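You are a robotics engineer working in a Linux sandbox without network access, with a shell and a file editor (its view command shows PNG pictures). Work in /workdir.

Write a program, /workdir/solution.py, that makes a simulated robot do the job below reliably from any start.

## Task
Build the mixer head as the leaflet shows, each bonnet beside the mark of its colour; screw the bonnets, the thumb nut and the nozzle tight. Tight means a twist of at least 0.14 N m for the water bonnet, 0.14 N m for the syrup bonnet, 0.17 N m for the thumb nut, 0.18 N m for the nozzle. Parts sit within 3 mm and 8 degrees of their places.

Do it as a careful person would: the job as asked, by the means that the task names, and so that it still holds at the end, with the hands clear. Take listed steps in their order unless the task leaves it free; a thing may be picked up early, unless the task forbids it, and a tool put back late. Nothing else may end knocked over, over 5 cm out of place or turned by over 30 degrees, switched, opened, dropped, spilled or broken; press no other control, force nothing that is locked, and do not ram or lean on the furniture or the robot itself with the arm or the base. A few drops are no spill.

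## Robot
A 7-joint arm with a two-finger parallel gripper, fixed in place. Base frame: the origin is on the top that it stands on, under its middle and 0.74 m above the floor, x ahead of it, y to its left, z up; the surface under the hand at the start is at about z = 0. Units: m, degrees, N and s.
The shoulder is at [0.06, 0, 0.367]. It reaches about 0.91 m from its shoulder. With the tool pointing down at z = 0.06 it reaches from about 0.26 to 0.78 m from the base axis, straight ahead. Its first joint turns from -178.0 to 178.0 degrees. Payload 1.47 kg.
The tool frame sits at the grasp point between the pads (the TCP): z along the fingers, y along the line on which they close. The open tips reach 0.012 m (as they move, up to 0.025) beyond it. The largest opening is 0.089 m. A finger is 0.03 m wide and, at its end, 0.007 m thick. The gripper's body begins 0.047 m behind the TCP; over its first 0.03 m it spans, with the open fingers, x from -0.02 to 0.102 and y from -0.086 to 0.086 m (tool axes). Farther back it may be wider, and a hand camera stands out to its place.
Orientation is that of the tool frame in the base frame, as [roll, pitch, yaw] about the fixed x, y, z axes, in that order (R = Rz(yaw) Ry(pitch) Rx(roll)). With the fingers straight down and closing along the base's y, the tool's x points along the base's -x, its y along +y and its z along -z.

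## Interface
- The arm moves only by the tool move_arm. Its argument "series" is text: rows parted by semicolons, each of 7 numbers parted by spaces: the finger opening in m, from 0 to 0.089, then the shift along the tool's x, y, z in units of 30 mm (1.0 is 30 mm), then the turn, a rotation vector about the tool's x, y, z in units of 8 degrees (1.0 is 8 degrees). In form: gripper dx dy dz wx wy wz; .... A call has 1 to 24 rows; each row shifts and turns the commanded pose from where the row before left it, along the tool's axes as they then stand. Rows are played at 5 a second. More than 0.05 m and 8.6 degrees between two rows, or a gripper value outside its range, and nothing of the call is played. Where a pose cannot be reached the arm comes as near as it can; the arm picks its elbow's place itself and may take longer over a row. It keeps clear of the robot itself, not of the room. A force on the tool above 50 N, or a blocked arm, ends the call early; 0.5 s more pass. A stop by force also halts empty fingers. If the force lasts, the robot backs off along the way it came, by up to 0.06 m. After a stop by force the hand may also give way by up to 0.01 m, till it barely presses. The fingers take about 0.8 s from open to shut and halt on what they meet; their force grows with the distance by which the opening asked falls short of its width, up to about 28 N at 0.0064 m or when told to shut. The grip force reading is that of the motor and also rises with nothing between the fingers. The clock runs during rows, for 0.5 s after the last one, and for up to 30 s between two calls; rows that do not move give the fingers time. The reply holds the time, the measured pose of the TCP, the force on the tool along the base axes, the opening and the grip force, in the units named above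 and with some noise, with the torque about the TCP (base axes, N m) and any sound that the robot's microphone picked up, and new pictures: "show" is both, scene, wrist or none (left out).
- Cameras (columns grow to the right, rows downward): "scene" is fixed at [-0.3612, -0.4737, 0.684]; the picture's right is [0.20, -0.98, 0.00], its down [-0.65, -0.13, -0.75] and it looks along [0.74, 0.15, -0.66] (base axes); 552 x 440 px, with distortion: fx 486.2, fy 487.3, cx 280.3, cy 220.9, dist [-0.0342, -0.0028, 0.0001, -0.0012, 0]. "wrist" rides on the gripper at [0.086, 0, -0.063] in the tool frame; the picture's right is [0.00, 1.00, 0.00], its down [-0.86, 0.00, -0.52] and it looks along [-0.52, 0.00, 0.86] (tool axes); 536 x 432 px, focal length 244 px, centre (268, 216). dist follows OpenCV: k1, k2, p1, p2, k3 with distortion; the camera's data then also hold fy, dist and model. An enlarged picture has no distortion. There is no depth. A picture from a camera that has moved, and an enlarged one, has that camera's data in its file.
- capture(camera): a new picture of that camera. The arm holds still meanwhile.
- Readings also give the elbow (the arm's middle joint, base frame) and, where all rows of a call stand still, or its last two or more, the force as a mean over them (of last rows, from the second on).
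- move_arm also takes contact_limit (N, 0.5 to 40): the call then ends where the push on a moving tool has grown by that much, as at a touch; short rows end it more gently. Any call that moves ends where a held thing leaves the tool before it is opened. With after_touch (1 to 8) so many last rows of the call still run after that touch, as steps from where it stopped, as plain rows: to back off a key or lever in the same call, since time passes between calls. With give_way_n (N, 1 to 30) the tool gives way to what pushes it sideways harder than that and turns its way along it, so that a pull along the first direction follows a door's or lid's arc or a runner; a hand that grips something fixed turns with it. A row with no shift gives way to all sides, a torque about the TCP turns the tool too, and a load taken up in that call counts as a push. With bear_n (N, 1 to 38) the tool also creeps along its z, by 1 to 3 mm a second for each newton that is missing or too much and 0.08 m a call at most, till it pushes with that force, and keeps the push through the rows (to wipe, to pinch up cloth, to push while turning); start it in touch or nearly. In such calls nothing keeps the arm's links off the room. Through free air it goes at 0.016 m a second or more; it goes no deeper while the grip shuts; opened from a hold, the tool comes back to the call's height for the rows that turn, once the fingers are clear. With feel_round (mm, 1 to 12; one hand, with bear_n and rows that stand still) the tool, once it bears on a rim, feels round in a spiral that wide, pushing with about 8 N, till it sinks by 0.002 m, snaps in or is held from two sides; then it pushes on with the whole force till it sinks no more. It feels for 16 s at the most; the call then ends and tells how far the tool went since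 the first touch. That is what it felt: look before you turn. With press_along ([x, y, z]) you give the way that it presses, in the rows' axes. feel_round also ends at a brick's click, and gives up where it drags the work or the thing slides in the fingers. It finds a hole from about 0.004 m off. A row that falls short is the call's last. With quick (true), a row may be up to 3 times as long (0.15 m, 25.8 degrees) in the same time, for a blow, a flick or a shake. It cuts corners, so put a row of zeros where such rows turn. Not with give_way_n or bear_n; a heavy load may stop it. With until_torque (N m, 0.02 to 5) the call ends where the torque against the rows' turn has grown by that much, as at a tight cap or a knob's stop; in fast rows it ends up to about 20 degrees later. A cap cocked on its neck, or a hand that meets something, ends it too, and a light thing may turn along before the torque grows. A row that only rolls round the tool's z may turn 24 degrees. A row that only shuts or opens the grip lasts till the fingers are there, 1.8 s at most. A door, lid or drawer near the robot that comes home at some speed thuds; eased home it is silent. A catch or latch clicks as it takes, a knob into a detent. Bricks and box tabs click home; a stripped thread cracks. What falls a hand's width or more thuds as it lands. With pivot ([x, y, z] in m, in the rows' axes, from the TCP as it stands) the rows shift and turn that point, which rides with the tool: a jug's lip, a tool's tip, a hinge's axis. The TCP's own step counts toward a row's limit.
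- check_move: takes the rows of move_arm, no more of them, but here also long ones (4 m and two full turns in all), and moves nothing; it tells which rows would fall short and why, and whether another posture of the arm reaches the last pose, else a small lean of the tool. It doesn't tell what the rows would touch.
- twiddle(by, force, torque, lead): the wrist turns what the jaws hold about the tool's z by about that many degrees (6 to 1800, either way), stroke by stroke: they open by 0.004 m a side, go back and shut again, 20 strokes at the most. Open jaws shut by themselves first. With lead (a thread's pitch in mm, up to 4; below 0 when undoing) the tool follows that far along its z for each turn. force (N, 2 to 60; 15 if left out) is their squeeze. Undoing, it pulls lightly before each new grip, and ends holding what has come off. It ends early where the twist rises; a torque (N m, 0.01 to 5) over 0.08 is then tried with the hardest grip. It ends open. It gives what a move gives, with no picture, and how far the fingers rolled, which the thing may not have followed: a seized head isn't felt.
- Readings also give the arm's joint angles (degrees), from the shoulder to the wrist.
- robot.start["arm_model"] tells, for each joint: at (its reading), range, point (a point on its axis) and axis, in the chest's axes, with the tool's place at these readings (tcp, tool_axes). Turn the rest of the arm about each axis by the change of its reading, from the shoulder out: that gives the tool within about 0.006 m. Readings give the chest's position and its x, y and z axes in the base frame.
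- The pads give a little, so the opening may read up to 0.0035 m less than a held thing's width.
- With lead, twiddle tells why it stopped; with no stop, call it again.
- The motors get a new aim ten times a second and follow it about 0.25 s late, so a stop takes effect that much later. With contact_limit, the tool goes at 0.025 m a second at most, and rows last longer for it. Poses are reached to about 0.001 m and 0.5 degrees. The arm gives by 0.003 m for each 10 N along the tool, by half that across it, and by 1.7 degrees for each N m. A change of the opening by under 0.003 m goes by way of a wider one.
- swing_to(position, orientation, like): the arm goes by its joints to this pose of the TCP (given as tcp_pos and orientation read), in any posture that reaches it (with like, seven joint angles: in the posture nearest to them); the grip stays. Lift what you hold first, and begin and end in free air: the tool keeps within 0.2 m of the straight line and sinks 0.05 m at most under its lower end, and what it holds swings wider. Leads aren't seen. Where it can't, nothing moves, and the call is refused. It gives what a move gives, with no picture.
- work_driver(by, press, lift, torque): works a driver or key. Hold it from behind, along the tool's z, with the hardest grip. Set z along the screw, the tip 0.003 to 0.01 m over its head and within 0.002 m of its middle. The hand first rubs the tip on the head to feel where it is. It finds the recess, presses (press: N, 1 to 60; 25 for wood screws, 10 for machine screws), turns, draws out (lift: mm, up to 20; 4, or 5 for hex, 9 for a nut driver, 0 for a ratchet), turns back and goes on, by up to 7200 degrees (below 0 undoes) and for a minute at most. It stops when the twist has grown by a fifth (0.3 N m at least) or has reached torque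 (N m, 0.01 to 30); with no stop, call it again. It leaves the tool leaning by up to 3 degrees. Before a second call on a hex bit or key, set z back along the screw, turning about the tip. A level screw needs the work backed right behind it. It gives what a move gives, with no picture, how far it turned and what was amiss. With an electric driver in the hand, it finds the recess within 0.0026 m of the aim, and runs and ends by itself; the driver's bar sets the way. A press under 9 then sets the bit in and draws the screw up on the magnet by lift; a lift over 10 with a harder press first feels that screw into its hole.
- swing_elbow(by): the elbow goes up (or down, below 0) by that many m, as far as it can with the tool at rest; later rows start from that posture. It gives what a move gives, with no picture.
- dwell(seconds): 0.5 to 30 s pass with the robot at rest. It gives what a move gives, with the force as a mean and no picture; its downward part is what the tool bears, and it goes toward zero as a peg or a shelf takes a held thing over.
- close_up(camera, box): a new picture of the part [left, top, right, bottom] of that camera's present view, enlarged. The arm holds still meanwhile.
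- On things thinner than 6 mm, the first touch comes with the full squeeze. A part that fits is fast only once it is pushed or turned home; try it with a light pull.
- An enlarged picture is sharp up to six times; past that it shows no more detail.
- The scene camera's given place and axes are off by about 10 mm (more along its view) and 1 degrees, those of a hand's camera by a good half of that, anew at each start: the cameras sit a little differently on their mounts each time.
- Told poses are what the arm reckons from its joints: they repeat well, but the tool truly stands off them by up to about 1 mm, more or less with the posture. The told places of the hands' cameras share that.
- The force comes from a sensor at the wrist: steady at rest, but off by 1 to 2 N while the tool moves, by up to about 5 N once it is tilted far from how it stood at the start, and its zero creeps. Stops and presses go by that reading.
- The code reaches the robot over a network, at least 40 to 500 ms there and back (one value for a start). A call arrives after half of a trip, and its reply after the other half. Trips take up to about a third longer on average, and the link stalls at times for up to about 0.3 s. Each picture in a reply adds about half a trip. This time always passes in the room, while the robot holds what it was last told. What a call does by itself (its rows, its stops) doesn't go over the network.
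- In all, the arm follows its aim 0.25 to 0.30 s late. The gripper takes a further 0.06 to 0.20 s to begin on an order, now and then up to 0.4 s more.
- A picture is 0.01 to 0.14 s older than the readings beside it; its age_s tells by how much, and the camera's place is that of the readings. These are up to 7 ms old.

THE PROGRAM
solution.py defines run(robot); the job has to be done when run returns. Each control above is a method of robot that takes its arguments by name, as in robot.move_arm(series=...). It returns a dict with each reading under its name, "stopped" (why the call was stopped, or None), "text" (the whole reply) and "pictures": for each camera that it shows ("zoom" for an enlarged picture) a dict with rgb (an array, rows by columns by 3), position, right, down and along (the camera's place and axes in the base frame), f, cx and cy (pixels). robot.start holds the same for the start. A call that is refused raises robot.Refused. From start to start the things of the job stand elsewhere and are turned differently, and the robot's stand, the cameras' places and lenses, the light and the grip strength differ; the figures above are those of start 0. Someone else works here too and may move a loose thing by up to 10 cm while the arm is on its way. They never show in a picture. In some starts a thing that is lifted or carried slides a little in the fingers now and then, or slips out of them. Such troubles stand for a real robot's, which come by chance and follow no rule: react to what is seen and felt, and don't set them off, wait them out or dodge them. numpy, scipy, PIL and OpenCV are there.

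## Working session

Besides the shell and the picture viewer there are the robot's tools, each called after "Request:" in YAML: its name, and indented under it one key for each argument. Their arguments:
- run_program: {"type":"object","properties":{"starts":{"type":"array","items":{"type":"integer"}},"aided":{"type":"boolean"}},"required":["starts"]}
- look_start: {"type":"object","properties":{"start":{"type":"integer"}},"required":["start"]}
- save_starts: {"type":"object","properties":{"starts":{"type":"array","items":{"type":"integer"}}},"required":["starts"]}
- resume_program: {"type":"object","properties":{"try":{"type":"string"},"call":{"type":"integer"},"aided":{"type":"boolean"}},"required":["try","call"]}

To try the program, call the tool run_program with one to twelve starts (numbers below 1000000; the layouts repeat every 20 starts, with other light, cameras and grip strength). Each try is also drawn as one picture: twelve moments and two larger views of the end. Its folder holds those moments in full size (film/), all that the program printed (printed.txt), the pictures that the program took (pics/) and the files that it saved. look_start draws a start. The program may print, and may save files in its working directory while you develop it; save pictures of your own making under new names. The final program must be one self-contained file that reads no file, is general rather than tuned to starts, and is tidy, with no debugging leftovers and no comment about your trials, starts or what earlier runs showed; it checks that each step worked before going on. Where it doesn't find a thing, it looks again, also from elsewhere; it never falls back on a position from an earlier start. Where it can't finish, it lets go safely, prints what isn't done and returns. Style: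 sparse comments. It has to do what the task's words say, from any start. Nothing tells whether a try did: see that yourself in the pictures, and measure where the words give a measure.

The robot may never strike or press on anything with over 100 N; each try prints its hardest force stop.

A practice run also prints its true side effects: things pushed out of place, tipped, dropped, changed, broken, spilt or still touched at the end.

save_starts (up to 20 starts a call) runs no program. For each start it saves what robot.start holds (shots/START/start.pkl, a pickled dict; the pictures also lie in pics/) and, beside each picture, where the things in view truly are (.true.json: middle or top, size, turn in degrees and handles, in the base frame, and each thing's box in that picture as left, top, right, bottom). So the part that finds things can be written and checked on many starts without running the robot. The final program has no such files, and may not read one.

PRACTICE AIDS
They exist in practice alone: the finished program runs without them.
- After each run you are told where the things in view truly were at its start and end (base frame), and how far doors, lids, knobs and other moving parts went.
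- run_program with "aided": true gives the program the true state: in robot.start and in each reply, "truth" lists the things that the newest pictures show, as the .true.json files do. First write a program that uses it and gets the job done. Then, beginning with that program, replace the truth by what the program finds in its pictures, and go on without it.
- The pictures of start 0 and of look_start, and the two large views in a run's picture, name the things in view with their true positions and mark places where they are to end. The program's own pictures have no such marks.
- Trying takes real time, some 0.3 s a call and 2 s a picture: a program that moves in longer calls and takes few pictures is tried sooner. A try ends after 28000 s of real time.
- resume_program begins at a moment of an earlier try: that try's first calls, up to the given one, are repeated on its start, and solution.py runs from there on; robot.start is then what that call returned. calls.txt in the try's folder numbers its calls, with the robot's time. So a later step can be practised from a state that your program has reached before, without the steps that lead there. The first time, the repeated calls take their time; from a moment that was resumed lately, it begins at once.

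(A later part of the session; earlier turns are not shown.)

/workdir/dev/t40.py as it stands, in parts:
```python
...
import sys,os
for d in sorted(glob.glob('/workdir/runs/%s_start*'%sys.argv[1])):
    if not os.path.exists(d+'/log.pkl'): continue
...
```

```bash
cd /workdir && cat src/h_cell.py src/b_arm.py
```

```text
# ---------------------------------------------------------------- moving about and looking

OVERHEAD, STAGE = 0.085, 0.05
ALOFT = np.array([-15, 0, 130, 0, 65])
DETOURS = np.random.default_rng(0).normal(size=(200, 7)) * [30, 30, 20, 30, 20, 30, 0] * np.linspace(0.3, 1.3, 200)[:, None]


class Cell:
    """The arm, its hand camera and what is known of the bench."""

    def __init__(self, robot):
        self.robot, self.arm = robot, Arm(robot)
        picture = robot.start["pictures"]["wrist"]
        self.native = Lens(inverse(self.arm.pose) @ camera_pose(picture), picture["f"],
                           (picture["cx"], picture["cy"]), picture["rgb"].shape[1::-1])
        self.mount, self.drift = np.eye(4), np.zeros(3)
        self.body, self.furniture, self.things, self.held, self.spoilt = None, [], [], None, []

    @property
    def seat(self):
        return self.native.pose @ self.mount

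    def solids(self, but=()):
        loose = [solid for thing in self.things if thing is not self.held and thing not in but for solid in thing.solids()]
        return STAND + self.furniture + loose

    def balls(self):
        """The hand as it is now, with what it holds."""
        return np.vstack([hand_balls(self.arm.opening)] + [thing.balls(thing.in_hand) for thing in [self.held] if thing])

    def room(self, poses, balls, but=(), joints=None, limit=0.03):
        """How far the hand and the arm stay from everything at each pose."""
        points, solids = apply(poses, balls[:, :3]), self.solids(but)
        least = np.minimum(clearance(points, balls[:, 3], solids, limit), (points[..., 2] - balls[:, 3]).min(1))
        if joints is not None:
            points = arm_balls(joints)
            least = np.minimum(least, np.minimum(clearance(points, 0.055, solids, limit), points[..., 2].min(1) - 0.055))
        return least

    def lowest(self, poses):
        balls = self.balls()
        return (apply(poses, balls[:, :3])[..., 2] - balls[:, 3]).min(-1)

    def mishaps(self, poses):
        """How often something has gone wrong with the hand at about these poses."""
        return sum((Rotation.from_matrix(pose[:3, :3].T @ poses[:, :3, :3]).magnitude() < 0.5) * (gap(poses, pose) < 0.075)
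                   for pose in self.spoilt)

    def opens_out(self, poses, joints):
        room = self.room(poses, self.balls(), joints=joints)
        return room.min() >= min(room[0] - MM, 0.015) and steady(joints)

    def raised(self, pose, height):
        """A pose at that height or above it with a free straight way to the given one, or None."""
        if pose[2, 3] > height - 0.01:
            return pose
        inward = unit((SHOULDER - pose[:3, 3]) * [1, 1, 0])
        for aside in (0, 0.03, -0.04, 0.07, -0.1):
            way = UP * (height - pose[2, 3]) + inward * aside
            poses = np.array([moved(pose, step * way) for step in np.linspace(0, 1, 25)])
            joints, reached = posture(poses)
            if reached.all() and np.abs(np.diff(joints, axis=0)).max() < 8 and self.opens_out(poses, joints):
                return poses[-1]
        return None

    def lifted(self, joints, height):
        """A list with a posture, if there is one, that has the hand at that height and a free swing to the given one."""
        options = joints + grid([0], span(-36, 0, 3), [0], span(-30, 15, 3), [0], span(-20, 30, 5), [0])
        options = options[((options > np.minimum(JOINT_LOW, joints - 1)) & (options < np.maximum(JOINT_HIGH, joints + 1))).all(1)]
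        poses, pose = forward(options)[0], forward(joints)[0][0]
        high = np.flatnonzero((poses[:, 2, 3] > height) & (steadiness(options) > 1))
        cost = gap(poses[high], pose) + 0.002 * angle(poses[high, :3, 2], pose[:3, 2])
        for option in options[high[np.argsort(cost)[:200:5]]]:
            path = between(joints, option)
            if self.opens_out(forward(path)[0], path) and self.lowest(forward(path)[0]).argmin() == 0:
                return [option]
        return []

    def swing(self, joints, goal=None):
        """Swings the arm; a held part goes gently, in short stages, so that it does not roll far if it falls."""
        poses = forward(between(self.arm.joints, joints))[0]
        stages = int(gap(poses[1:], poses[:-1]).sum() / STAGE) + 1 if self.held else 1
        for via in np.linspace(self.arm.joints, joints, stages + 1)[1:-1]:
            if self.arm.swing(via):
                return self.arm.state["stopped"]
        return self.arm.swing(joints, goal)

    def rise(self, height):
        """Lifts the hand, in a straight line where it can."""
        pose = self.raised(self.arm.aim, height)
        if pose is None:
            for joints in self.lifted(self.arm.joints, height):
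                trace("lifted", joints)
                self.heed(self.swing(joints))
        elif pose is not self.arm.aim:
            self.heed(self.arm.line(pose))

    def clear_route(self, finish, choices):
        """Postures for swings that pass over everything to the finish, or None; the choices begin with the plainest."""
        start = self.arm.joints
        ways = [[np.r_[via[0], ALOFT, via[6]] for share in shares for via in [start + share * (finish - start)]]
                for shares in ([], [0.5], [0], [1], [0, 1])]
        ways += [[via] for via in (start + finish) / 2 + DETOURS if ((via > JOINT_LOW) & (via < JOINT_HIGH)).all()]
        for route in [way + [finish] for way in ways[choices]]:
            joints = np.vstack([between(a, b) for a, b in zip([start] + route, route)])
            poses = forward(joints)[0]
            if self.lowest(poses).min() > OVERHEAD and steady(joints):
                room = self.room(poses, self.balls(), joints=joints)
                need = np.minimum(*[room[end] - MM + 0.15 * gap(poses, poses[end]) for end in (0, -1)])
                if (room >= np.minimum(need, 0.018)).all():
                    return route
        return None

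    def travel(self, goal):
        """Goes up as far as needed, swings over and comes down."""
        finish, refusals = posture(goal)[0][0], 0
        for height in (0, 0.14, 0.18, 0.23, 0.3, 0.4):
            above = self.raised(goal, height)
            over = (self.lifted(finish, height) + [finish], goal) if above is None else (list(posture(above)[0]), above)
            for lift, (tail, end) in ((0, ([finish], goal)), (0, over), (height, ([finish], goal)), (height, over)):
                if refusals > 3:
                    break
                self.rise(lift)
                route = self.clear_route(tail[0], slice(refusals, 1 if lift < 0.15 else 5 if lift < 0.35 else None))
                if route:
                    route += tail[1:]
                    trace("via" if len(route) > 1 else None, len(route), len(tail))
                    try:
                        stopped = next(filter(None, (self.swing(joints, end if joints is route[-1] else None) for joints in route)), None)
                    except Trouble:
                        refusals += 1
                        continue
                    self.heed(stopped)
                    return None if end is goal else self.descend(goal)
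        self.spoilt.append(goal)
        raise Trouble("no clear way")

    def descend(self, goal):
        """Comes straight down, feeling its way where loose things could stand."""
        low, way = OVERHEAD - self.lowest(goal), self.arm.aim[:3, 3] - goal[:3, 3]
        if way[2] > low + 0.005:
            self.heed(self.arm.line(moved(goal, way * max(low, 0) / way[2]), step=0.02))
        if low > 0:
            self.heed(self.arm.line(goal, step=0.005, contact_limit=8))

    def heed(self, stopped):
        if stopped:
            raise Trouble(f"the arm was stopped: {stopped}")

    def sight(self, target, distance, slant=0, toward=None, roll=None, thing=None):
        """A free pose whose camera looks at the target, about slant degrees off the vertical."""
        yaw, pitch, side, scale = grid(span(0, 340, 20), (-30, -15, 0, 15, 27, 42, 57), (-25, 0, 25), (1, 1.25)).T
        R = about("z", yaw) @ DOWN @ about("y", pitch) @ about("x", side)
        look = R @ self.seat[:3, :3] @ unit(np.array([0, -0.08, 1]))
        poses = frame(R, target - look * (distance * scale)[:, None] - R @ self.seat[:3, 3])
        joints, reached = posture(poses)
        cost = ((angle(look, -UP) - slant) / 15) ** 2 + 6 * (scale - 1) + (joints[:, 4] / 70) ** 2
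        cost += np.abs((joints - self.arm.joints) * [1.5, 1.5, 0, 1, 1, 1, 0.8]).max(1) / 60
        cost += 10 * self.mishaps(poses)
        reached &= self.lowest(poses) > OVERHEAD + 0.01
        if toward is not None:
            cost += (angle(-look * [1, 1, 0], toward) / 40) ** 2
        if roll is not None:
            cost += ((joints[:, 6] - roll) / 20) ** 2 + (side / 20) ** 2
        order = np.flatnonzero(reached)[np.argsort(cost[reached])]
        best = np.inf, None
        for i in order[:150]:
            if cost[i] < best[0] and self.room(poses[i:i + 1], self.balls(), joints=joints[i:i + 1])[0] > 0.02:
                if thing:
                    eye = (poses[i] @ self.seat)[:3, 3]
                    cost[i] += 25 * hidden(apply(thing.pose, thing.kind.flesh), eye, self.solids([thing])).mean()
                best = min(best, (cost[i], i))
        if best[1] is None:
            raise Trouble("no place to look from")
        return poses[best[1]]

    def shoot(self, points, least=0.0):
        """An enlarged picture that holds the points."""
        lens = self.native
        pixels = Lens(self.arm.pose @ self.seat, lens.f, lens.middle, lens.size).project(points)
        low, high = pixels.min(0), pixels.max(0)
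        half = lens.size / 2 * np.clip(max(((high - low) / lens.size).max(), least), 1 / 6, 0.95)
        middle = np.clip((low + high) / 2, half, lens.size - half)
        box = np.clip(np.r_[middle - half, middle + half], 0, np.tile(lens.size, 2))
        try:
            picture = self.robot.close_up(camera="wrist", box=box.tolist())["pictures"]["zoom"]
        except self.robot.Refused as refusal:
            raise Trouble(f"no picture: {refusal}")
        picture = dict(picture, position=picture["position"] - self.drift)
        tool = camera_pose(picture) @ inverse(lens.pose)
        view = View(picture, self.mount, finger_solids(tool, self.arm.opening))
        view.tool, view.aim = tool, self.arm.aim
        return view

    def tie(self, views):
        """The camera's told places stand a little off the poses that the arm is sent to; takes that out of the views."""
        terms = np.vstack([np.hstack([np.eye(3), view.told[:3, :3]]) for view in views] + [0.7 * np.eye(3, 6)])
        gaps = np.concatenate([view.told[:3, 3] - view.aim[:3, 3] for view in views] + [-0.7 * self.drift])
        drift, arm = np.linalg.lstsq(terms, gaps, rcond=None)[0].reshape(2, 3)
        R = Rotation.from_matrix([view.aim[:3, :3].T @ view.told[:3, :3] for view in views]).mean().as_matrix()
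        self.native.pose, self.drift = frame(R, R @ arm), self.drift + drift
        trace("tied", self.drift / MM, R @ arm / MM, drift=self.drift, native=self.native.pose)
        for view in views:
            view.told = moved(view.told, -drift)

    def around(self, point, radius):
        """Corners of a square that faces the camera."""
        axes = (self.arm.pose @ self.seat)[:3, :2]
        return point + grid((-radius, radius), (-0.8 * radius, 0.8 * radius)) @ axes.T


def leaflet_zone(body):
    """Where the leaflet may stand, till it has been seen."""
    return [block(body, (-360, 360), (170 + 0.4 * z, 600), (z, z + 55)) for z in range(0, 270, 55)]


def wall(body):
    """The wall behind the leaflet and the robot."""
    return block(body, (-1500, 1500), (max(430, inverse(body)[1, 3] / MM + 150), 1500), (0, 1500))


# ---------------------------------------------------------------- the arm

class Arm:
    def __init__(self, robot):
        self.robot, self.state, self.grip = robot, robot.start, FULL_OPEN
        self.aim = self.pose

    @property
    def pose(self):
        R = Rotation.from_euler("xyz", self.state["orientation"], degrees=True).as_matrix()
        return frame(R, self.state["tcp_pos"])

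    @property
    def joints(self):
        return np.array(self.state["joint angles"], float)

    @property
    def opening(self):
        return self.state["opening"]

    def call(self, name, **arguments):
        try:
            self.state = getattr(self.robot, name)(**arguments)
        except self.robot.Refused as refusal:
            raise Trouble(f"{name} was refused: {refusal}")
        self.aim = self.pose
        return self.state["stopped"]

    def arrived(self, goal):
        """Rows go on from the commanded pose, which the arm misses a little; tells why it stopped, if it did."""
        stopped = self.state["stopped"]
        if "measured" not in (stopped or "") and np.abs(goal - self.pose)[:3, :3].max() < 0.02 and gap(goal, self.pose) < 2.5 * MM:
            self.aim = goal
        return stopped

    def rows(self, start, goal, step=0.04):
        shift = goal[:3, 3] - start[:3, 3]
        spin = Rotation.from_matrix(start[:3, :3].T @ goal[:3, :3]).as_rotvec()
        n = int(max(1, np.ceil(np.linalg.norm(shift) / step), np.ceil(np.degrees(np.linalg.norm(spin)) / 8)))
        return [[self.grip, *((start[:3, :3] @ turn(spin * i / n)).T @ shift / n / 0.03), *(np.degrees(spin) / n / 8)]
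                for i in range(n)]

    def still(self, count=1):
        return [[self.grip, 0, 0, 0, 0, 0, 0]] * count

    def play(self, rows, **options):
        for i in range(0, len(rows), 24):
            series = ";".join(" ".join(f"{value:.5f}" for value in row) for row in rows[i:i + 24])
            if self.call("move_arm", series=series, **options):
                break
        return self.state["stopped"]

    def line(self, *goals, step=0.04, **options):
        """Straight moves through the goals; tells why they were stopped, if they were."""
        starts = (self.aim,) + goals
        stopped = self.play([row for a, b in zip(starts, goals) for row in self.rows(a, b, step)], **options)
        way = unit((goals[-1] - starts[-2])[:3, 3]) * bool(stopped)
        return self.arrived(moved(goals[-1], way * ((self.pose - goals[-1])[:3, 3] @ way)))

    def swing(self, joints, goal=None, splits=3):
        """Goes by the joints, in halves where the arm finds no way at once."""
        goal = forward(joints)[0][0] if goal is None else goal
        angles = Rotation.from_matrix(goal[:3, :3]).as_euler("xyz", degrees=True)
        try:
            self.call("swing_to", position=goal[:3, 3].tolist(), orientation=angles.tolist(), like=joints.tolist())
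        except Trouble:
            if not splits:
                raise
            return self.swing((self.joints + joints) / 2, None, splits - 1) or self.swing(joints, goal, splits - 1)
        return self.arrived(goal)

        self.grip = float(np.clip(opening, 0, FULL_OPEN))
        self.line(self.aim)

    def roll(self, degrees):
        count = int(abs(degrees) / 24) + 1
        return self.play([[self.grip, 0, 0, 0, 0, 0, degrees / count / 8]] * count)

    def ease(self, goal, limit=5):
        """Goes to the goal, slowly at the end, and stops at a touch; gives how far short it ended."""
        back = self.aim[:3, 3] - goal[:3, 3]
        if np.linalg.norm(back) < 8 * MM or not self.line(moved(goal, 6 * MM * unit(back)), step=0.005, contact_limit=limit):
            self.line(goal, step=0.0015, contact_limit=limit)
        return gap(self.pose, goal)
```

```bash
cd /workdir && cat src/h_finder.py
```

```text
# ---------------------------------------------------------------- knowing where everything is

LEAD, SURE = 0.26, 0.56
BENCH_EDGE = -0.208
HOLE_FLOOR = 0.004


def overlaps(kind, pose, solids):
    return np.mean(clearance(apply(pose, kind.flesh)[:, None], 0, solids) < 2 * MM) > 0.25


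def wide_cues(views):
    return [Cues(view, view.onto(view.middle, 0.02)) for view in views]


def needed(kind):
    """The merit that a part has at the least in a close view."""
    return 0.33 if kind is SPRING else 0.38 if kind is NOZZLE else 0.48 if kind in PLAIN else 0.54


class Finder(Cell):
    def __init__(self, robot):
        super().__init__(robot)
        self.supports, self.holes, self.phantoms = [], [], []

    def find_body(self):
        for camera in ("wrist", "scene"):
            found = find_labels(View(self.robot.start["pictures"][camera]))
            if found:
                return found[1]
        here = self.arm.pose[:3, 3]
        for bearing, out in grid((0, 25, -25, 50, -50), (0.5, 0.4)):
            spot = about("z", heading(here) + bearing) @ [out, 0, 0]
            self.travel(self.sight(spot, 0.48, 10))
            found = find_labels(self.shoot(spot[None], 0.7))
            if found:
                return found[1]
        raise Trouble("the valve body was not found")

    def calibrate(self):
        """Finds the body, and with it how the hand camera really sits; gives the views that it used."""
        self.body = self.find_body()
        self.furniture = [block(self.body, (-520, 520), (-250, 250), (0, 95)), wall(self.body)] + leaflet_zone(self.body)
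        sign = np.sign(self.arm.joints[6]) or 1
        views = []
        for roll, distance, slant in ((135, 0.31, 12), (45, 0.26, 31), (-45, 0.24, 40), (-135, 0.27, 31),
                                      (0, 0.3, 10), (90, 0.33, 20), (-90, 0.33, 20)):
            middle = apply(self.body, np.array([0, 0, DECK * MM]))
            try:
                self.travel(self.sight(middle, distance, slant, roll=sign * roll))
            except Trouble:
                continue
            views.append(self.shoot(self.around(middle, 0.135 if views else 0.19)))
            found = find_labels(views[-1])
            if found and len(views) == 1:
                self.body = found[1]
            if len(views) >= 4 and self.refit(views):
                return views
        raise Trouble("the valve body could not be measured")

    def refit(self, views):
        """Measures the camera's seat and the body's pose anew from those of the views that show the labels."""
        shown = [(view, found[0]) for view in views for found in [find_labels(view)] if found and gap(found[1], self.body) < 0.04]
        mount, body, miss = fit_mount(*zip(*shown), self.body) if len(shown) >= 4 else (None, None, np.inf)
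        if miss < 0.6:
            self.mount, self.body = mount, body
            trace("calibrated", len(shown), mount[:3, 3] / MM, body[:2, 3] / MM, heading(body[:3, 0]), miss, mount=mount, body=body)
        for view in views:
            view.pose = view.told @ self.mount
        return miss < 0.6

    def views_of(self, spots, distance, slant, toward=None):
        """Wide views of the spots, as far as they can be had."""
        views = []
        for spot in spots:
            try:
                self.travel(self.sight(spot, distance, slant, toward))
                views.append(self.shoot(self.around(spot, 0.2)))
            except Trouble:
                continue
        trace("views", len(views), "of", len(spots), views=len(views))
        return views

    def survey(self, shift=0.0, slant=10, toward=None):
        """Views of the whole bench."""
        spots = apply(self.body, grid(span(-0.38, 0.38, 0.19) + shift, (-0.1, 0.11), [0.02]))
        order = np.argsort(heading(spots - SHOULDER))
        order = order[::-1] if self.arm.joints[0] > heading(self.body[:3, 3]) else order
        return self.views_of(spots[order], 0.34, slant, toward)

    def furnish(self, views):
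        """Finds the boards and the leaflet; tells whether all of them showed."""
        cues = wide_cues(views)
        self.supports, self.holes, complete = body_solids(self.body)[:3], [], True
        for board, darkness in ((BLACK_BOARD, 0.2), (GREY_BOARD, -0.2)):
            score, pose = find_flat(board, cues, self.body, (-0.2, 0.2), span(0, 357.5, 2.5), darkness)
            trace("board", score, apply(inverse(self.body), pose[:3, 3]) / MM, board=pose)
            complete &= score > 0.22 + max(darkness, 0)
            if score > 0.22 + max(darkness, 0):
                self.supports += board.solids(pose)
                self.holes += [(apply(pose, np.array([x, y, 0]) * MM), r * MM) for x, y, r in board.holes]
        score, pose = find_flat(LEAFLET, cues, self.body, (0.13, 0.4), span(-30, 30, 1), 0)
        trace("leaflet", score, apply(inverse(self.body), pose[:3, 3]) / MM, leaflet=pose)
        leaflet = LEAFLET.solids(pose) if score > 0.25 else leaflet_zone(self.body)
        self.furniture = self.supports + body_solids(self.body)[3:] + leaflet + [wall(self.body)]
        return complete and score > 0.25

    def ground(self, points, kind):
        """The points at the height at which a part would rest there."""
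        points = points * [1, 1, 0]
        for solid in sorted(self.supports, key=lambda solid: solid.top):
            points[solid.distance(points * [1, 1, 0] + UP * (solid.top - MM)) < MM, 2] = solid.top
        for middle, radius in self.holes:
            play = radius - np.hypot(*kind.shape.hull[kind.shape.hull[:, 2] < 8 * MM, :2].T).max()
            if play > 0:
                points[np.linalg.norm((points - middle)[:, :2], axis=1) < play + 2 * MM, 2] = HOLE_FLOOR
        return points

    def locate(self, kind, cues, spot, reach, turns=None):
        """The best merit and pose of a part at rest near the spot."""
        turns = turns or kind.rests()
        for across in (span(-reach, reach, max(2 * MM, reach / 11)), span(-4 * MM, 4 * MM, MM)):
            places = self.ground(spot + grid(across, across, [0]), kind)
            score, pose = best_pose(kind, cues, [(R, places + UP * kind.depth(R)) for R in turns])
            spot = apply(pose, kind.shape.middle)
            turns = [about("z", aside) @ pose[:3, :3] for aside in (0, -4, 4)]
        return score, pose

    def vacant(self, kind, pose):
        """Whether a part can be there, for all that is known of the other things."""
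        solids = [solid for solid in self.solids() if solid not in self.supports or solid.top > 0.03]
        middle = apply(pose, kind.shape.middle)
        known = any(kind is sort and np.linalg.norm(middle - place) < 0.008 for sort, place in self.phantoms)
        return not known and not overlaps(kind, pose, solids)

    def missing(self, kinds=KINDS):
        return [kind for kind in kinds if sum(thing.kind is kind for thing in self.things) < kind.count]

    def candidates(self, kind, cues):
        """The most promising places for a part."""
        xs, ys = span(-0.56, 0.56, 0.005), span(BENCH_EDGE + 0.018, 0.32, 0.005)
        spots = self.ground(apply(self.body, grid(xs, ys, [0])), kind) + UP * min(kind.shape.height / 2, 1.3 * kind.shape.radius)
        total, weight = 0, 0.3
        for cue in cues:
            pixels = cue.project(spots)
            total, weight = total + cue.inside(pixels) * sample(cue.promise(kind), pixels), weight + cue.inside(pixels)
        promise = (total / weight).reshape(len(xs), len(ys)).astype(np.float32)
        peaks = np.flatnonzero((promise == cv2.dilate(promise, np.ones((5, 5)))) & (promise > 3e-5))
        peaks = peaks[np.argsort(-promise.ravel()[peaks])]
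        return spots[peaks[clearance(spots[peaks, None], 0, self.solids()) > 0]][:12 if kind in PLAIN else 7]

    def find(self, cues):
        """Adds the missing parts that the views show, the well-coloured ones first."""
        boards = [solid for solid in self.supports[3:]] + [drum(frame(p=middle), 0, 0, r / MM + 1, BOARD, BOARD + 1) for middle, r in self.holes]
        for group in (KINDS[:-4], KINDS[-4:-2], KINDS[-2:]):
            for cue in cues:
                cue.mask((boards if SPRING in group else []) + [solid for solid in self.solids() if solid not in boards])
            found = []
            for kind in self.missing(group):
                for spot in self.candidates(kind, cues):
                    shown = watchers(cues, spot, kind.shape.radius, self.solids())
                    if shown:
                        found.append((*self.locate(kind, shown, spot, max(0.022, kind.shape.radius) if kind in PLAIN else 0.014), kind))
            for score, pose, kind in sorted(found, key=lambda entry: -entry[0]):
                if score > LEAD and self.missing([kind]) and self.vacant(kind, pose):
                    self.things.append(Thing(kind, pose, score > SURE))
                    trace("found", kind.name, score, self.things[-1].middle / MM, angle(pose[:3, 2], UP), kind=kind.name, pose=pose)

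    def close_cues(self, thing, views):
        """Fine cues of a part, with the things that may stand before it."""
        screen = [solid for solid in self.solids([thing]) if solid.distance(thing.middle[None])[0] < 0.09 and solid.top > 0.013]
        return [Cues(view, thing.middle, FINE, screen) for view in views]

    def measure(self, thing, views):
        """The merit and the pose of a part in close views; it may have shifted, tipped over or be leaning on something."""
        kind, shape, cues = thing.kind, thing.kind.shape, self.close_cues(thing, views)
        rested, rest = self.locate(kind, cues, thing.middle, 0.012)
        spins = 12, 12, 6 * (abs(rest[2, 2]) < 0.9 or kind is YOKE)
        score, pose = max((climb(kind, cues, start, np.eye(3), (3, 3, 3), spins) for start in (rest, thing.pose)), key=lambda entry: entry[0])
        if score < 1.15 * rested + 0.02:
            score, pose, slack = rested, rest, (1.5, 1.5, 0.2, 0.3, 0.3, 3)
        else:
            slack = 1.5, 1.5, 1.5, 3, 3, 3
        return score, pose if kind is SPRING else fit_pose(shape, pose, views, cues[0].screen, np.eye(3), slack)

    def close_views(self, thing):
        """Two close views of a part from different sides."""
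        axis = thing.pose[:3, 2] * [1, 1, 0]
        toward, views = about("z", 30) @ axis if np.linalg.norm(axis) > 0.5 else None, []
        for _ in range(2):
            self.travel(self.sight(thing.middle, 0.2, 30, toward, thing=thing))
            views.append(self.shoot(self.around(thing.middle, thing.kind.size + 0.022)))
            toward = (thing.middle - views[-1].eye) * [1, 1, 0]
        return views

    def buried(self, thing, pose):
        """The share of a part that would lie within the bench or other things."""
        flesh = apply(pose, thing.kind.flesh)
        inside = (clearance(flesh[:, None], 0, self.solids([thing])) < -MM) | (flesh[:, 2] < -MM)
        for middle, radius in self.holes:
            inside &= np.linalg.norm((flesh - middle)[:, :2], axis=1) > radius + MM
        return inside.mean()

    def forget(self, thing):
        self.things.remove(thing)
        self.phantoms.append((thing.kind, thing.middle))

    def inspect(self, thing, strictness=0.8):
        """Measures a part from close by, and forgets it if it is not there; tells whether it is."""
        score, pose = self.measure(thing, self.close_views(thing))
        trace("inspect", thing.kind.name, score, (apply(pose, thing.kind.shape.middle) - thing.middle) / MM, "tilt", angle(pose[:3, 2], UP), "z", pose[2, 3] / MM, kind=thing.kind.name, pose=pose)
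        twins = [solid for other in self.things if other is not thing and other.kind is thing.kind for solid in other.solids()]
        sunk = thing.balls(pose)[:, 2].min() < -3.5 * MM or thing.kind is SPRING and self.buried(thing, pose) > 0.06 and score < 0.45
        thing.sure = score > needed(thing.kind) * strictness and not overlaps(thing.kind, pose, twins) and not sunk
        if thing.sure:
            thing.pose, thing.faint = pose, score < 1.2 * needed(thing.kind)
        else:
            self.forget(thing)
        return thing.sure

    def loose(self):
        return [thing for thing in self.things if not thing.fitted and thing is not self.held]

    def doubt(self, cues):
        """Marks the parts that do not show where they should."""
        for thing in self.loose():
            shown = watchers(cues, thing.middle, thing.kind.size, self.solids([thing]), least=0.95)
            if shown and climb(thing.kind, shown, thing.pose, np.eye(3), (3, 3, 0), (0, 0, 0), (1, 0.5))[0] < 0.55 * needed(thing.kind):
                trace("doubt", thing.kind.name)
                thing.sure = False

    def review(self, views, strictness=1.0):
        """Brings what is known up to date with wide views."""
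        self.doubt(wide_cues(views))
        for _ in range(5):
            if self.missing():
                self.find(wide_cues(views))
            if all([self.inspect(thing, strictness) for thing in self.loose() if not thing.sure]):
                break

    def hunt(self, kinds, near=None):
        """Looks for missing parts round a place, then over the whole bench from one side after another."""
        searches = [] if near is None else [lambda: self.views_of([near], 0.32, 8) + self.views_of([near], 0.34, 28, near - SHOULDER)]
        searches += [lambda: self.survey(0.05), lambda: self.survey(0.0, 28, -self.body[:3, 1]), lambda: self.survey(-0.05, 28, self.body[:3, 1])]
        for search, strictness in zip(searches, (1, 0.9, 0.8, 0.8)):
            if self.missing(kinds):
                trace("hunt", [kind.name for kind in self.missing()])
                self.phantoms = self.phantoms if strictness > 0.85 else []
                self.review(search(), strictness)

    def explore(self):
        """Finds the body, the boards, the leaflet and the parts."""
        close, views = self.calibrate(), self.survey()
        self.tie(close + views)
        self.refit(close + views)
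        if not self.furnish(views):
            views += self.survey(0.08, 20)
            self.furnish(views)
        self.review(views)
        self.hunt(KINDS)
```

```bash
cd /workdir && cat dev/pics.py; cat dev/rec.py; ls runs/027_start2011/pics | wc -l; awk '{print $1,$2,$4}' runs/027_start2011/calls.txt | sed -n '195,330p' | tr '\n' ';'; cat runs/027_start2011/pics/$(ls runs/027_start2011/pics | grep json | sed -n 100p)
```

```text
"""pics.py run i j k.. : pictures with the poses traced right after them"""
from load import *
import sys
r=Run(sys.argv[1]); ims=[]; lab=[]; K={k.name:k.shape for k in KINDS}; K['body']=VALVE
idx=[]
for a in sys.argv[2:]:
    if '-' in a: x,y=map(int,a.split('-')); idx+=range(x,y+1)
    else: idx.append(int(a))
for i in idx:
    v=r.view(i); im=v.rgb.copy(); t=str(i)
    for d in r.data:
        if 'pose' in d[2] and d[1] not in('found','parked') and (d[3]==i or d[1]=='inspect' and d[3]==i+1):
            s=K[d[2]['kind']]; P=d[2]['pose']; dots(v,apply(P,s.outline(P,v.eye,9*v.pixel(P[:3,3]))[:,:3]),im=im); t+=' '+d[1]
    ims.append(im); lab.append(t)
n=len(ims); cols=4 if n>9 else min(n,3)
sheet(ims,'/workdir/tmp/a.png',cols,340 if n>9 else 420,lab)
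import pickle as _pk, time as _tm, traceback as _tb
_LOG=[]; _TXT=[]
def trace(*a,**k):
    if a[0] is None: return
    with np.printoptions(precision=2,suppress=True,linewidth=250):
        _TXT.append('[%d p%d %.0fs] '%(_Rec.calls,_Rec.pics,_Rec.t)+' '.join(('%.2f'%x if isinstance(x,float) else str(x)) for x in a))
    if k: _LOG.append(('data',a[0],k,_Rec.pics))
class _Rec:
    calls=0; pics=0; t=0.0
    def __init__(s,r): s._r=r; s.start=r.start; s.Refused=r.Refused; _LOG.append(('start',{k:v for k,v in r.start.items() if k!='pictures'}))
    def __getattr__(s,n):
        def f(**k):
            t=_tm.time(); _Rec.calls+=1
            try: r=getattr(s._r,n)(**k)
            except s.Refused as e: _LOG.append(('refused',n,k,str(e))); trace('REFUSED',n,e); raise
            if r.get('pictures'): _Rec.pics+=1
            _Rec.t=r.get('time_s',_Rec.t); s.truth=r.get('truth',getattr(s,'truth',None))
            _LOG.append(('call',n,k,{a:b for a,b in r.items() if a!='pictures'},{c:{a:b for a,b in p.items() if a!='rgb'} for c,p in (r.get('pictures') or {}).items()},_Rec.pics,_tm.time()-t))
            if r.get('stopped'): trace('   stop:',r['stopped'][:150])
            return r
        return f
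_run=run
def run(robot):
    t=_tm.time(); c=_tm.process_time()
    try: _run(_Rec(robot))
    except Exception: trace(_tb.format_exc()); print(_tb.format_exc()[-600:])
    finally:
        print('real %.0f cpu %.0f pics %d'%(_tm.time()-t,_tm.process_time()-c,_Rec.pics))
        _pk.dump(_LOG,open('log.pkl','wb')); open('trace.txt','w').write('\n'.join(_TXT)+'\n')
574
195 376.5 swing_to;196 376.6 close_up;197 379.0 swing_to;198 379.2 close_up;199 380.0 close_up;200 381.5 move_arm;201 385.3 swing_to;202 386.4 move_arm;203 387.5 move_arm;204 387.7 close_up;205 388.9 move_arm;206 391.6 move_arm;207 393.1 move_arm;208 394.4 move_arm;209 397.7 move_arm;210 397.9 close_up;211 399.4 move_arm;212 400.6 swing_to;213 401.6 swing_to;214 402.7 swing_to;215 403.8 swing_to;216 404.9 swing_to;217 406.0 swing_to;218 407.0 swing_to;219 408.1 swing_to;220 409.2 swing_to;221 410.3 swing_to;222 411.5 swing_to;223 412.5 swing_to;224 413.4 move_arm;225 415.1 move_arm;226 415.3 close_up;227 415.9 close_up;228 417.0 move_arm;229 419.1 move_arm;230 421.0 move_arm;231 423.2 move_arm;232 426.7 move_arm;233 427.8 move_arm;234 431.1 move_arm;235 431.3 close_up;236 433.6 swing_to;237 433.8 close_up;238 437.9 swing_to;239 438.1 close_up;240 438.9 close_up;241 440.8 move_arm;242 443.8 swing_to;243 443.9 close_up;244 444.9 move_arm;245 447.6 move_arm;246 449.2 move_arm;247 450.4 move_arm;248 453.7 move_arm;249 454.0 close_up;250 455.6 move_arm;251 456.8 swing_to;252 458.0 swing_to;253 459.2 swing_to;254 460.4 swing_to;255 461.9 move_arm;256 462.2 close_up;257 462.9 close_up;258 463.9 move_arm;259 468.8 move_arm;260 469.9 move_arm;261 473.2 move_arm;262 473.4 close_up;263 475.3 swing_to;264 475.5 close_up;265 479.6 swing_to;266 479.8 close_up;267 480.8 close_up;268 482.2 move_arm;269 485.5 swing_to;270 485.6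 close_up;271 486.7 move_arm;272 489.4 move_arm;273 491.0 move_arm;274 492.2 move_arm;275 495.6 move_arm;276 495.7 close_up;277 497.1 move_arm;278 498.1 swing_to;279 499.1 swing_to;280 500.1 swing_to;281 501.1 swing_to;282 502.0 swing_to;283 503.1 swing_to;284 504.0 swing_to;285 505.6 move_arm;286 505.8 close_up;287 506.5 close_up;288 507.5 move_arm;289 512.2 move_arm;290 513.3 move_arm;291 516.6 move_arm;292 516.7 close_up;293 519.6 swing_to;294 519.8 close_up;295 524.7 swing_to;296 525.6 move_arm;297 525.8 close_up;298 526.9 close_up;299 528.7 move_arm;300 529.6 move_arm;301 533.1 swing_to;302 534.2 move_arm;303 535.9 move_arm;304 536.1 close_up;305 537.1 move_arm;306 539.8 move_arm;307 541.3 move_arm;308 542.6 move_arm;309 545.9 move_arm;310 546.1 close_up;311 547.8 move_arm;312 548.9 swing_to;313 549.9 swing_to;314 550.9 swing_to;315 551.9 swing_to;316 553.0 swing_to;317 554.0 swing_to;318 554.2 close_up;319 554.8 close_up;320 555.8 move_arm;321 558.8 move_arm;322 560.4 move_arm;323 563.7 move_arm;324 563.9 close_up;325 566.2 swing_to;326 566.4 close_up;327 569.5 swing_to;328 569.7 close_up;329 572.8 swing_to;330 573.0 close_up;{"position": [0.5795, 0.3908, 0.1971], "right": [-0.8644, -0.5028, -0.0009], "down": [-0.4298, 0.7379, 0.5203], "along": [-0.2608, 0.4501, -0.854], "f": 1211.4, "cx": 265.5, "cy": 311.5, "age_s": 0.039}
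```

```bash
cd /workdir/dev && cat > sheet.py <<'EOF'
"""sheet.py RUN_startS i-j ... : pictures by file number"""
import sys,glob,cv2,numpy as np,os
d='/workdir/runs/'+sys.argv[1]+'/pics/'
files=sorted(glob.glob(d+'*.png'),key=lambda f:int(os.path.basename(f).split('_')[0]))
num=[int(os.path.basename(f).split('_')[0]) for f in files]
sel=[]
for a in sys.argv[2:]:
    x,y=(map(int,a.split('-')) if '-' in a else (int(a),int(a)))
    sel+=[(n,f) for n,f in zip(num,files) if x<=n<=y]
cols=4 if len(sel)>9 else 3; W=340 if cols==4 else 430; H=int(W*.806)
out=np.zeros((H*((len(sel)+cols-1)//cols),W*cols,3),np.uint8)
for k,(n,f) in enumerate(sel):
    im=cv2.resize(cv2.imread(f),(W,H),interpolation=cv2.INTER_AREA); cv2.putText(im,str(n),(4,18),0,.6,(0,255,255),2)
    out[k//cols*H:k//cols*H+H,k%cols*W:k%cols*W+W]=im
cv2.imwrite('/workdir/tmp/a.png',out); print([n for n,f in sel])
EOF
ls ../runs/027_start2011/pics/*.png | sed 's/.*\///;s/_zoom.png//' | tr '\n' ' ' | cut -c1-900; python3 sheet.py 027_start2011 340-385
```

```text
000_scene.png 000_wrist.png 002 005 007 010 012 014 017 019 021 024 026 028 031 033 036 038 041 043 046 048 051 053 056 058 061 063 066 068 070 073 075 077 080 082 084 086 089 091 094 098 101 103 106 108 111 113 115 118 120 122 124 126 129 131 133 135 138 140 142 144 147 149 151 153 156 158 160 162 164 166 168 171 173 175 177 180 182 184 186 188 191 193 194 199 206 214 215 223 225 227 228 234 240 257 258 267 269 271 272 275 282 289 290 295 298 300 301 304 310 321 322 327 329 332 333 340 346 354 355 361 363 365 367 369 371 374 376 379 381 383 385 387 389 391 393 395 397 399 401 403 406 408 410 412 413 415 417 418 424 430 437 446 448 449 451 453 454 459 461 462 464 466 467 471 473 474 476 478 479 483 485 486 488 490 491 495 497 498 500 502 503 507 509 510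 512 514 515 519 521 522 524 526 527 531 533 534 536 538 539 543 545 546 548 550 551 553 555 559 561 562 564 566 567 570 572 573 576 578 
[340, 346, 354, 355, 361, 363, 365, 367, 369, 371, 374, 376, 379, 381, 383, 385]
```

View /workdir/tmp/a.png

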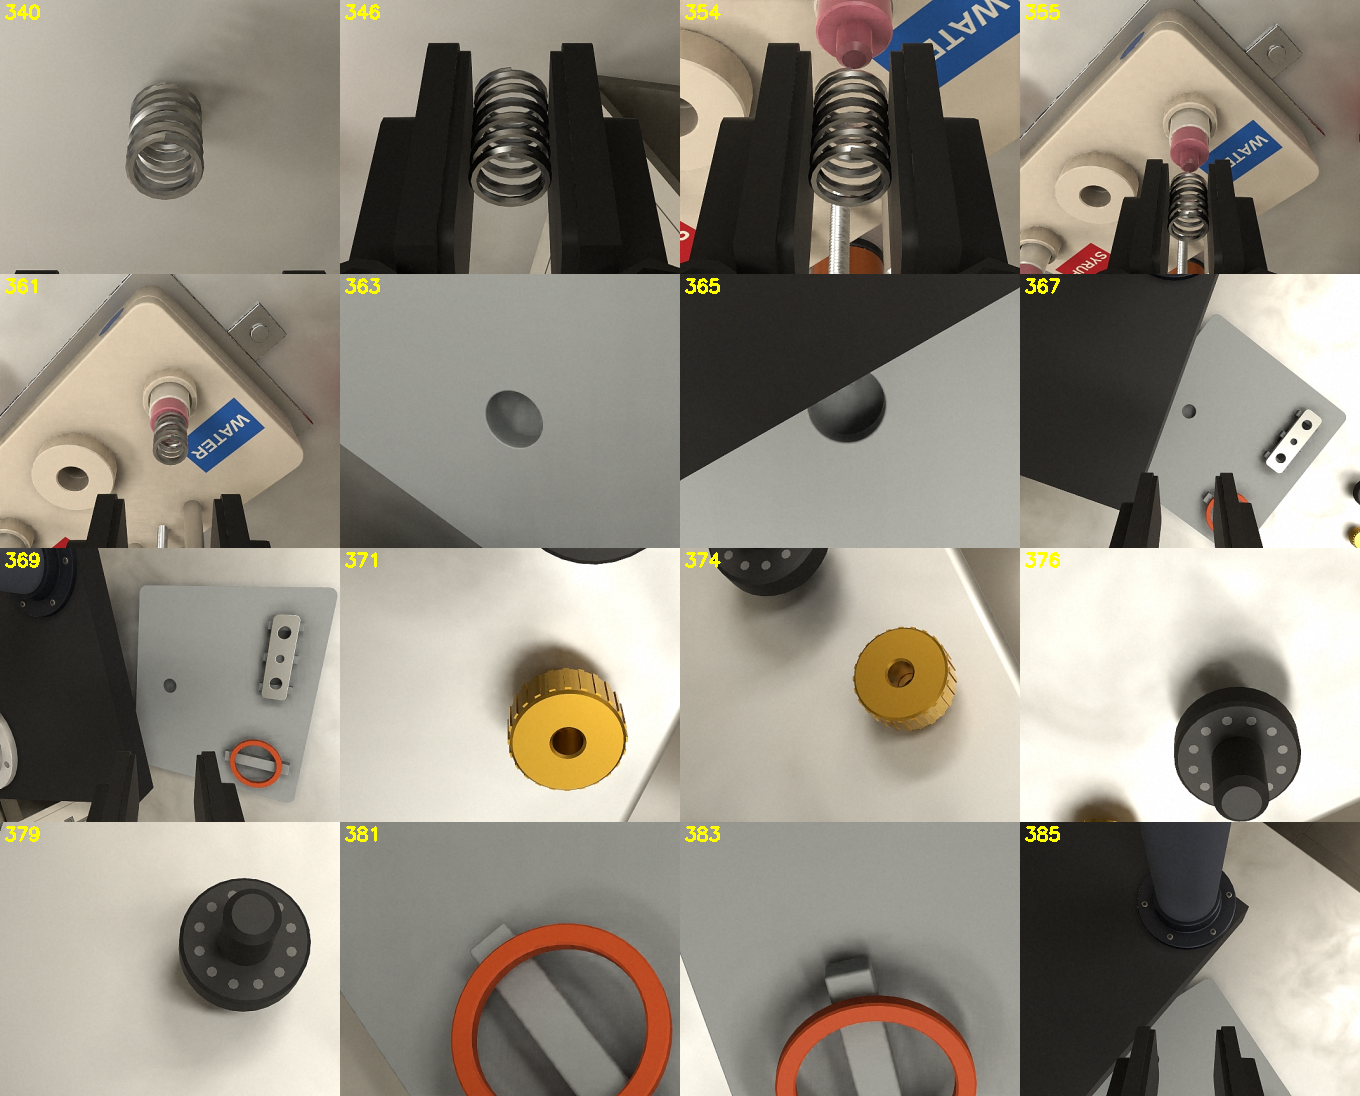

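```bash
cd /workdir/dev && python3 sheet.py 027_start2011 387-467
```

```text
[387, 389, 391, 393, 395, 397, 399, 401, 403, 406, 408, 410, 412, 413, 415, 417, 418, 424, 430, 437, 446, 448, 449, 451, 453, 454, 459, 461, 462, 464, 466, 467]
```

View /workdir/tmp/a.png

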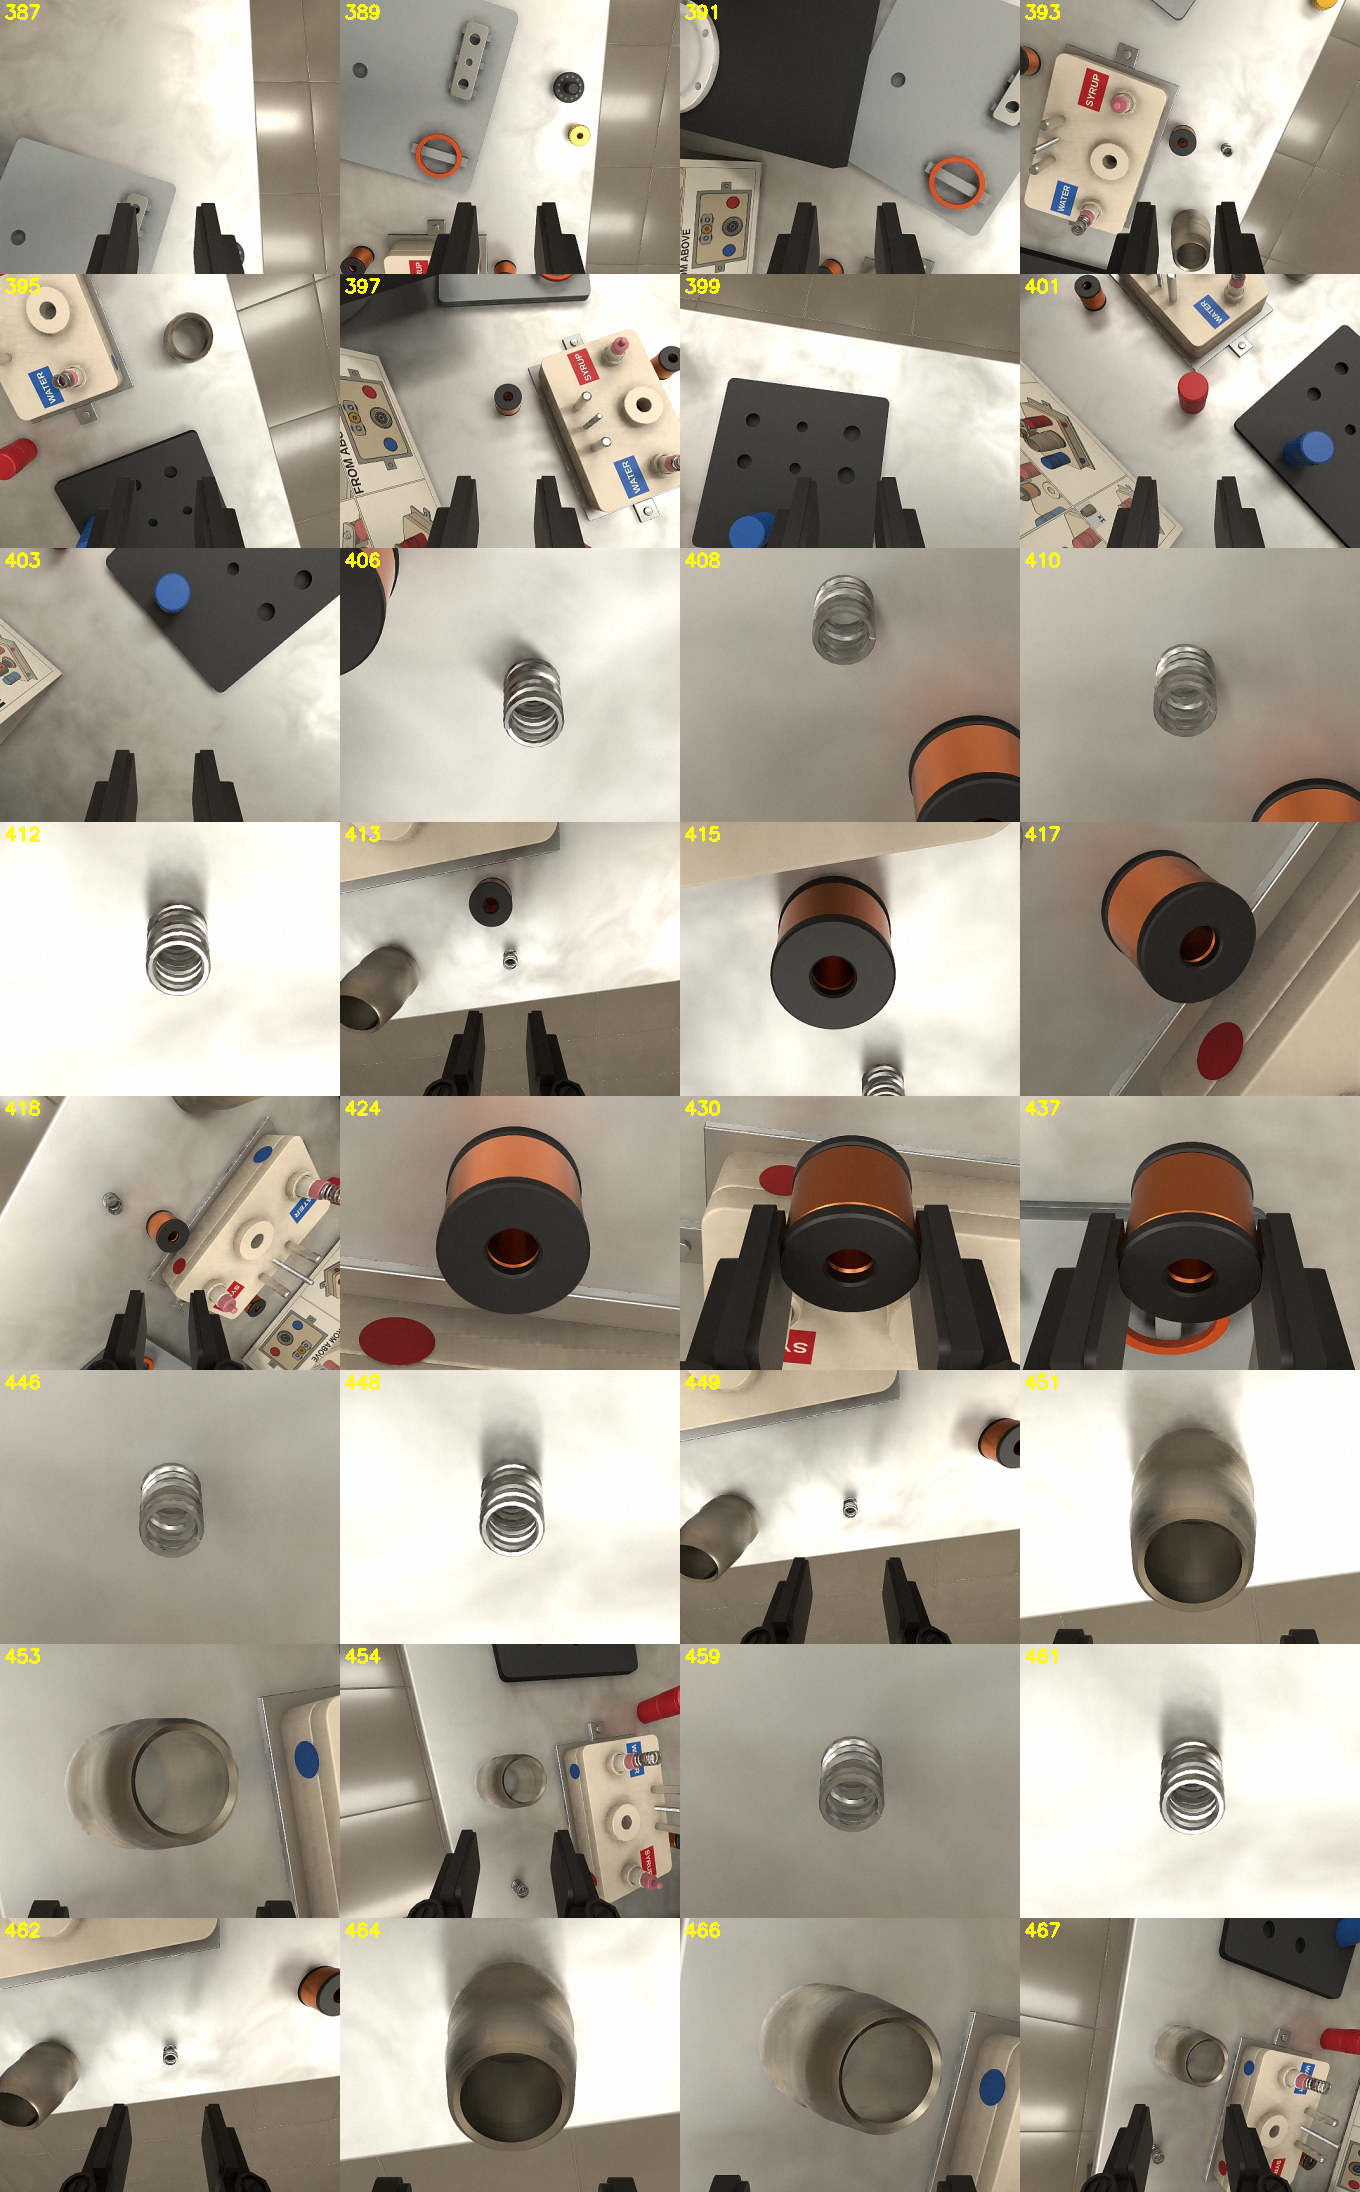

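```bash
cd /workdir/dev && awk '{print $1,$2,$4}' ../runs/027_start2013/calls.txt | sed -n '455,560p' | tr '\n' ';'; ls ../runs/027_start2013/pics/*.png | sed 's/.*\///;s/_zoom.png//' | tr '\n' ' ' | cut -c600-1300
```

```text
455 918.9 move_arm;456 923.0 swing_to;457 924.3 move_arm;458 925.9 move_arm;459 926.2 close_up;460 927.6 move_arm;461 930.6 move_arm;462 932.5 move_arm;463 934.0 move_arm;464 938.1 move_arm;465 939.4 move_arm;466 941.3 move_arm;467 942.8 move_arm;468 944.3 swing_to;469 944.7 close_up;470 946.5 swing_to;471 946.9 close_up;472 949.9 swing_to;473 950.3 close_up;474 953.4 swing_to;475 953.8 close_up;476 958.2 swing_to;477 958.6 close_up;478 960.2 swing_to;479 960.7 close_up;480 963.3 swing_to;481 963.7 close_up;482 965.7 swing_to;483 966.1 close_up;484 968.4 swing_to;485 968.8 close_up;486 971.9 swing_to;487 972.3 close_up;488 974.8 swing_to;489 975.1 close_up;490 979.0 swing_to;491 979.3 close_up;492 981.6 swing_to;493 982.1 close_up;494 984.4 swing_to;495 984.7 close_up;496 989.6 swing_to;497 990.0 close_up;498 994.4 swing_to;499 994.7 close_up;500 1000.5 swing_to;501 1000.9 close_up;502 1003.5 swing_to;503 1003.8 close_up;504 1007.9 swing_to;505 1008.2 close_up;506 1010.7 swing_to;507 1011.1 close_up;508 1017.2 swing_to;509 1017.6 close_up;510 1020.7 swing_to;511 1021.1 close_up;512 1025.6 swing_to;513 1026.0 close_up;514 1028.2 swing_to;515 1028.6 close_up;516 1031.3 swing_to;517 1031.7 close_up;518 1034.7 swing_to;519 1035.0 close_up;520 1037.4 swing_to;521 1037.7 close_up;522 1041.7 swing_to;523 1042.0 close_up;524 1044.0 swing_to;525 1044.4 close_up;526 1046.4 swing_to;527 1046.8 close_up;528 1048.6 swing_to;529 1049.0 close_up;530 1051.6 swing_to;531 1052.0 close_up;532 1058.0 swing_to;533 1058.4 close_up;534 1062.1 swing_to;535 1062.7 close_up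;536 1071.8 swing_to;537 1072.3 close_up;538 1075.3 swing_to;539 1075.7 close_up;540 1082.8 swing_to;541 1083.2 close_up;542 1087.0 swing_to;543 1087.4 close_up;544 1093.1 swing_to;545 1093.5 close_up;546 1095.9 swing_to;547 1096.3 close_up;548 1098.2 swing_to;549 1098.6 close_up;550 1101.2 swing_to;551 1101.5 close_up;552 1104.6 swing_to;553 1105.0 close_up;554 1107.6 swing_to;555 1108.0 close_up;556 1110.0 swing_to;557 1110.5 close_up;558 1112.7 swing_to;559 1113.1 close_up;560 1115.0 swing_to; 520 522 524 526 528 530 532 534 536 538 540 542 544 547 549 551 553 555 557 559 561 563 565 567 569 571 574 576 578 580 582 584 586 588 590 592 594 596 599 601 603 605 607 609 611 613 615 617 619 621 623 625 627 629 630 633 635 640 646 661 662 669 671 673 675 677 679 681 683 685 687 689 691 693 695 697 700 702 704 706 708 710 712 714 716 718 720 722 724 726 728 730 732 734 737 739 741 743 745 747 749 751 753 755 757 759 761 763 765 767 
```

```bash
cd /workdir/dev && awk '{print $1,$2,$4}' ../runs/027_start2013/calls.txt | sed -n '425,456p' | tr '\n' ';'; python3 sheet.py 027_start2013 485-530
```

```text
425 864.4 close_up;426 866.3 swing_to;427 866.6 close_up;428 869.4 swing_to;429 869.7 close_up;430 872.1 swing_to;431 872.4 close_up;432 875.7 swing_to;433 876.0 close_up;434 879.1 swing_to;435 879.5 close_up;436 882.0 swing_to;437 882.4 close_up;438 884.0 swing_to;439 884.4 close_up;440 886.6 swing_to;441 887.0 close_up;442 891.2 swing_to;443 891.6 close_up;444 894.7 swing_to;445 895.1 close_up;446 902.2 swing_to;447 902.6 close_up;448 905.5 swing_to;449 905.9 close_up;450 907.4 close_up;451 910.0 swing_to;452 910.4 close_up;453 912.8 swing_to;454 913.1 close_up;455 918.9 move_arm;456 923.0 swing_to;[486, 488, 491, 493, 495, 497, 499, 500, 502, 504, 509, 520, 522, 524, 526,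 528, 530]
```

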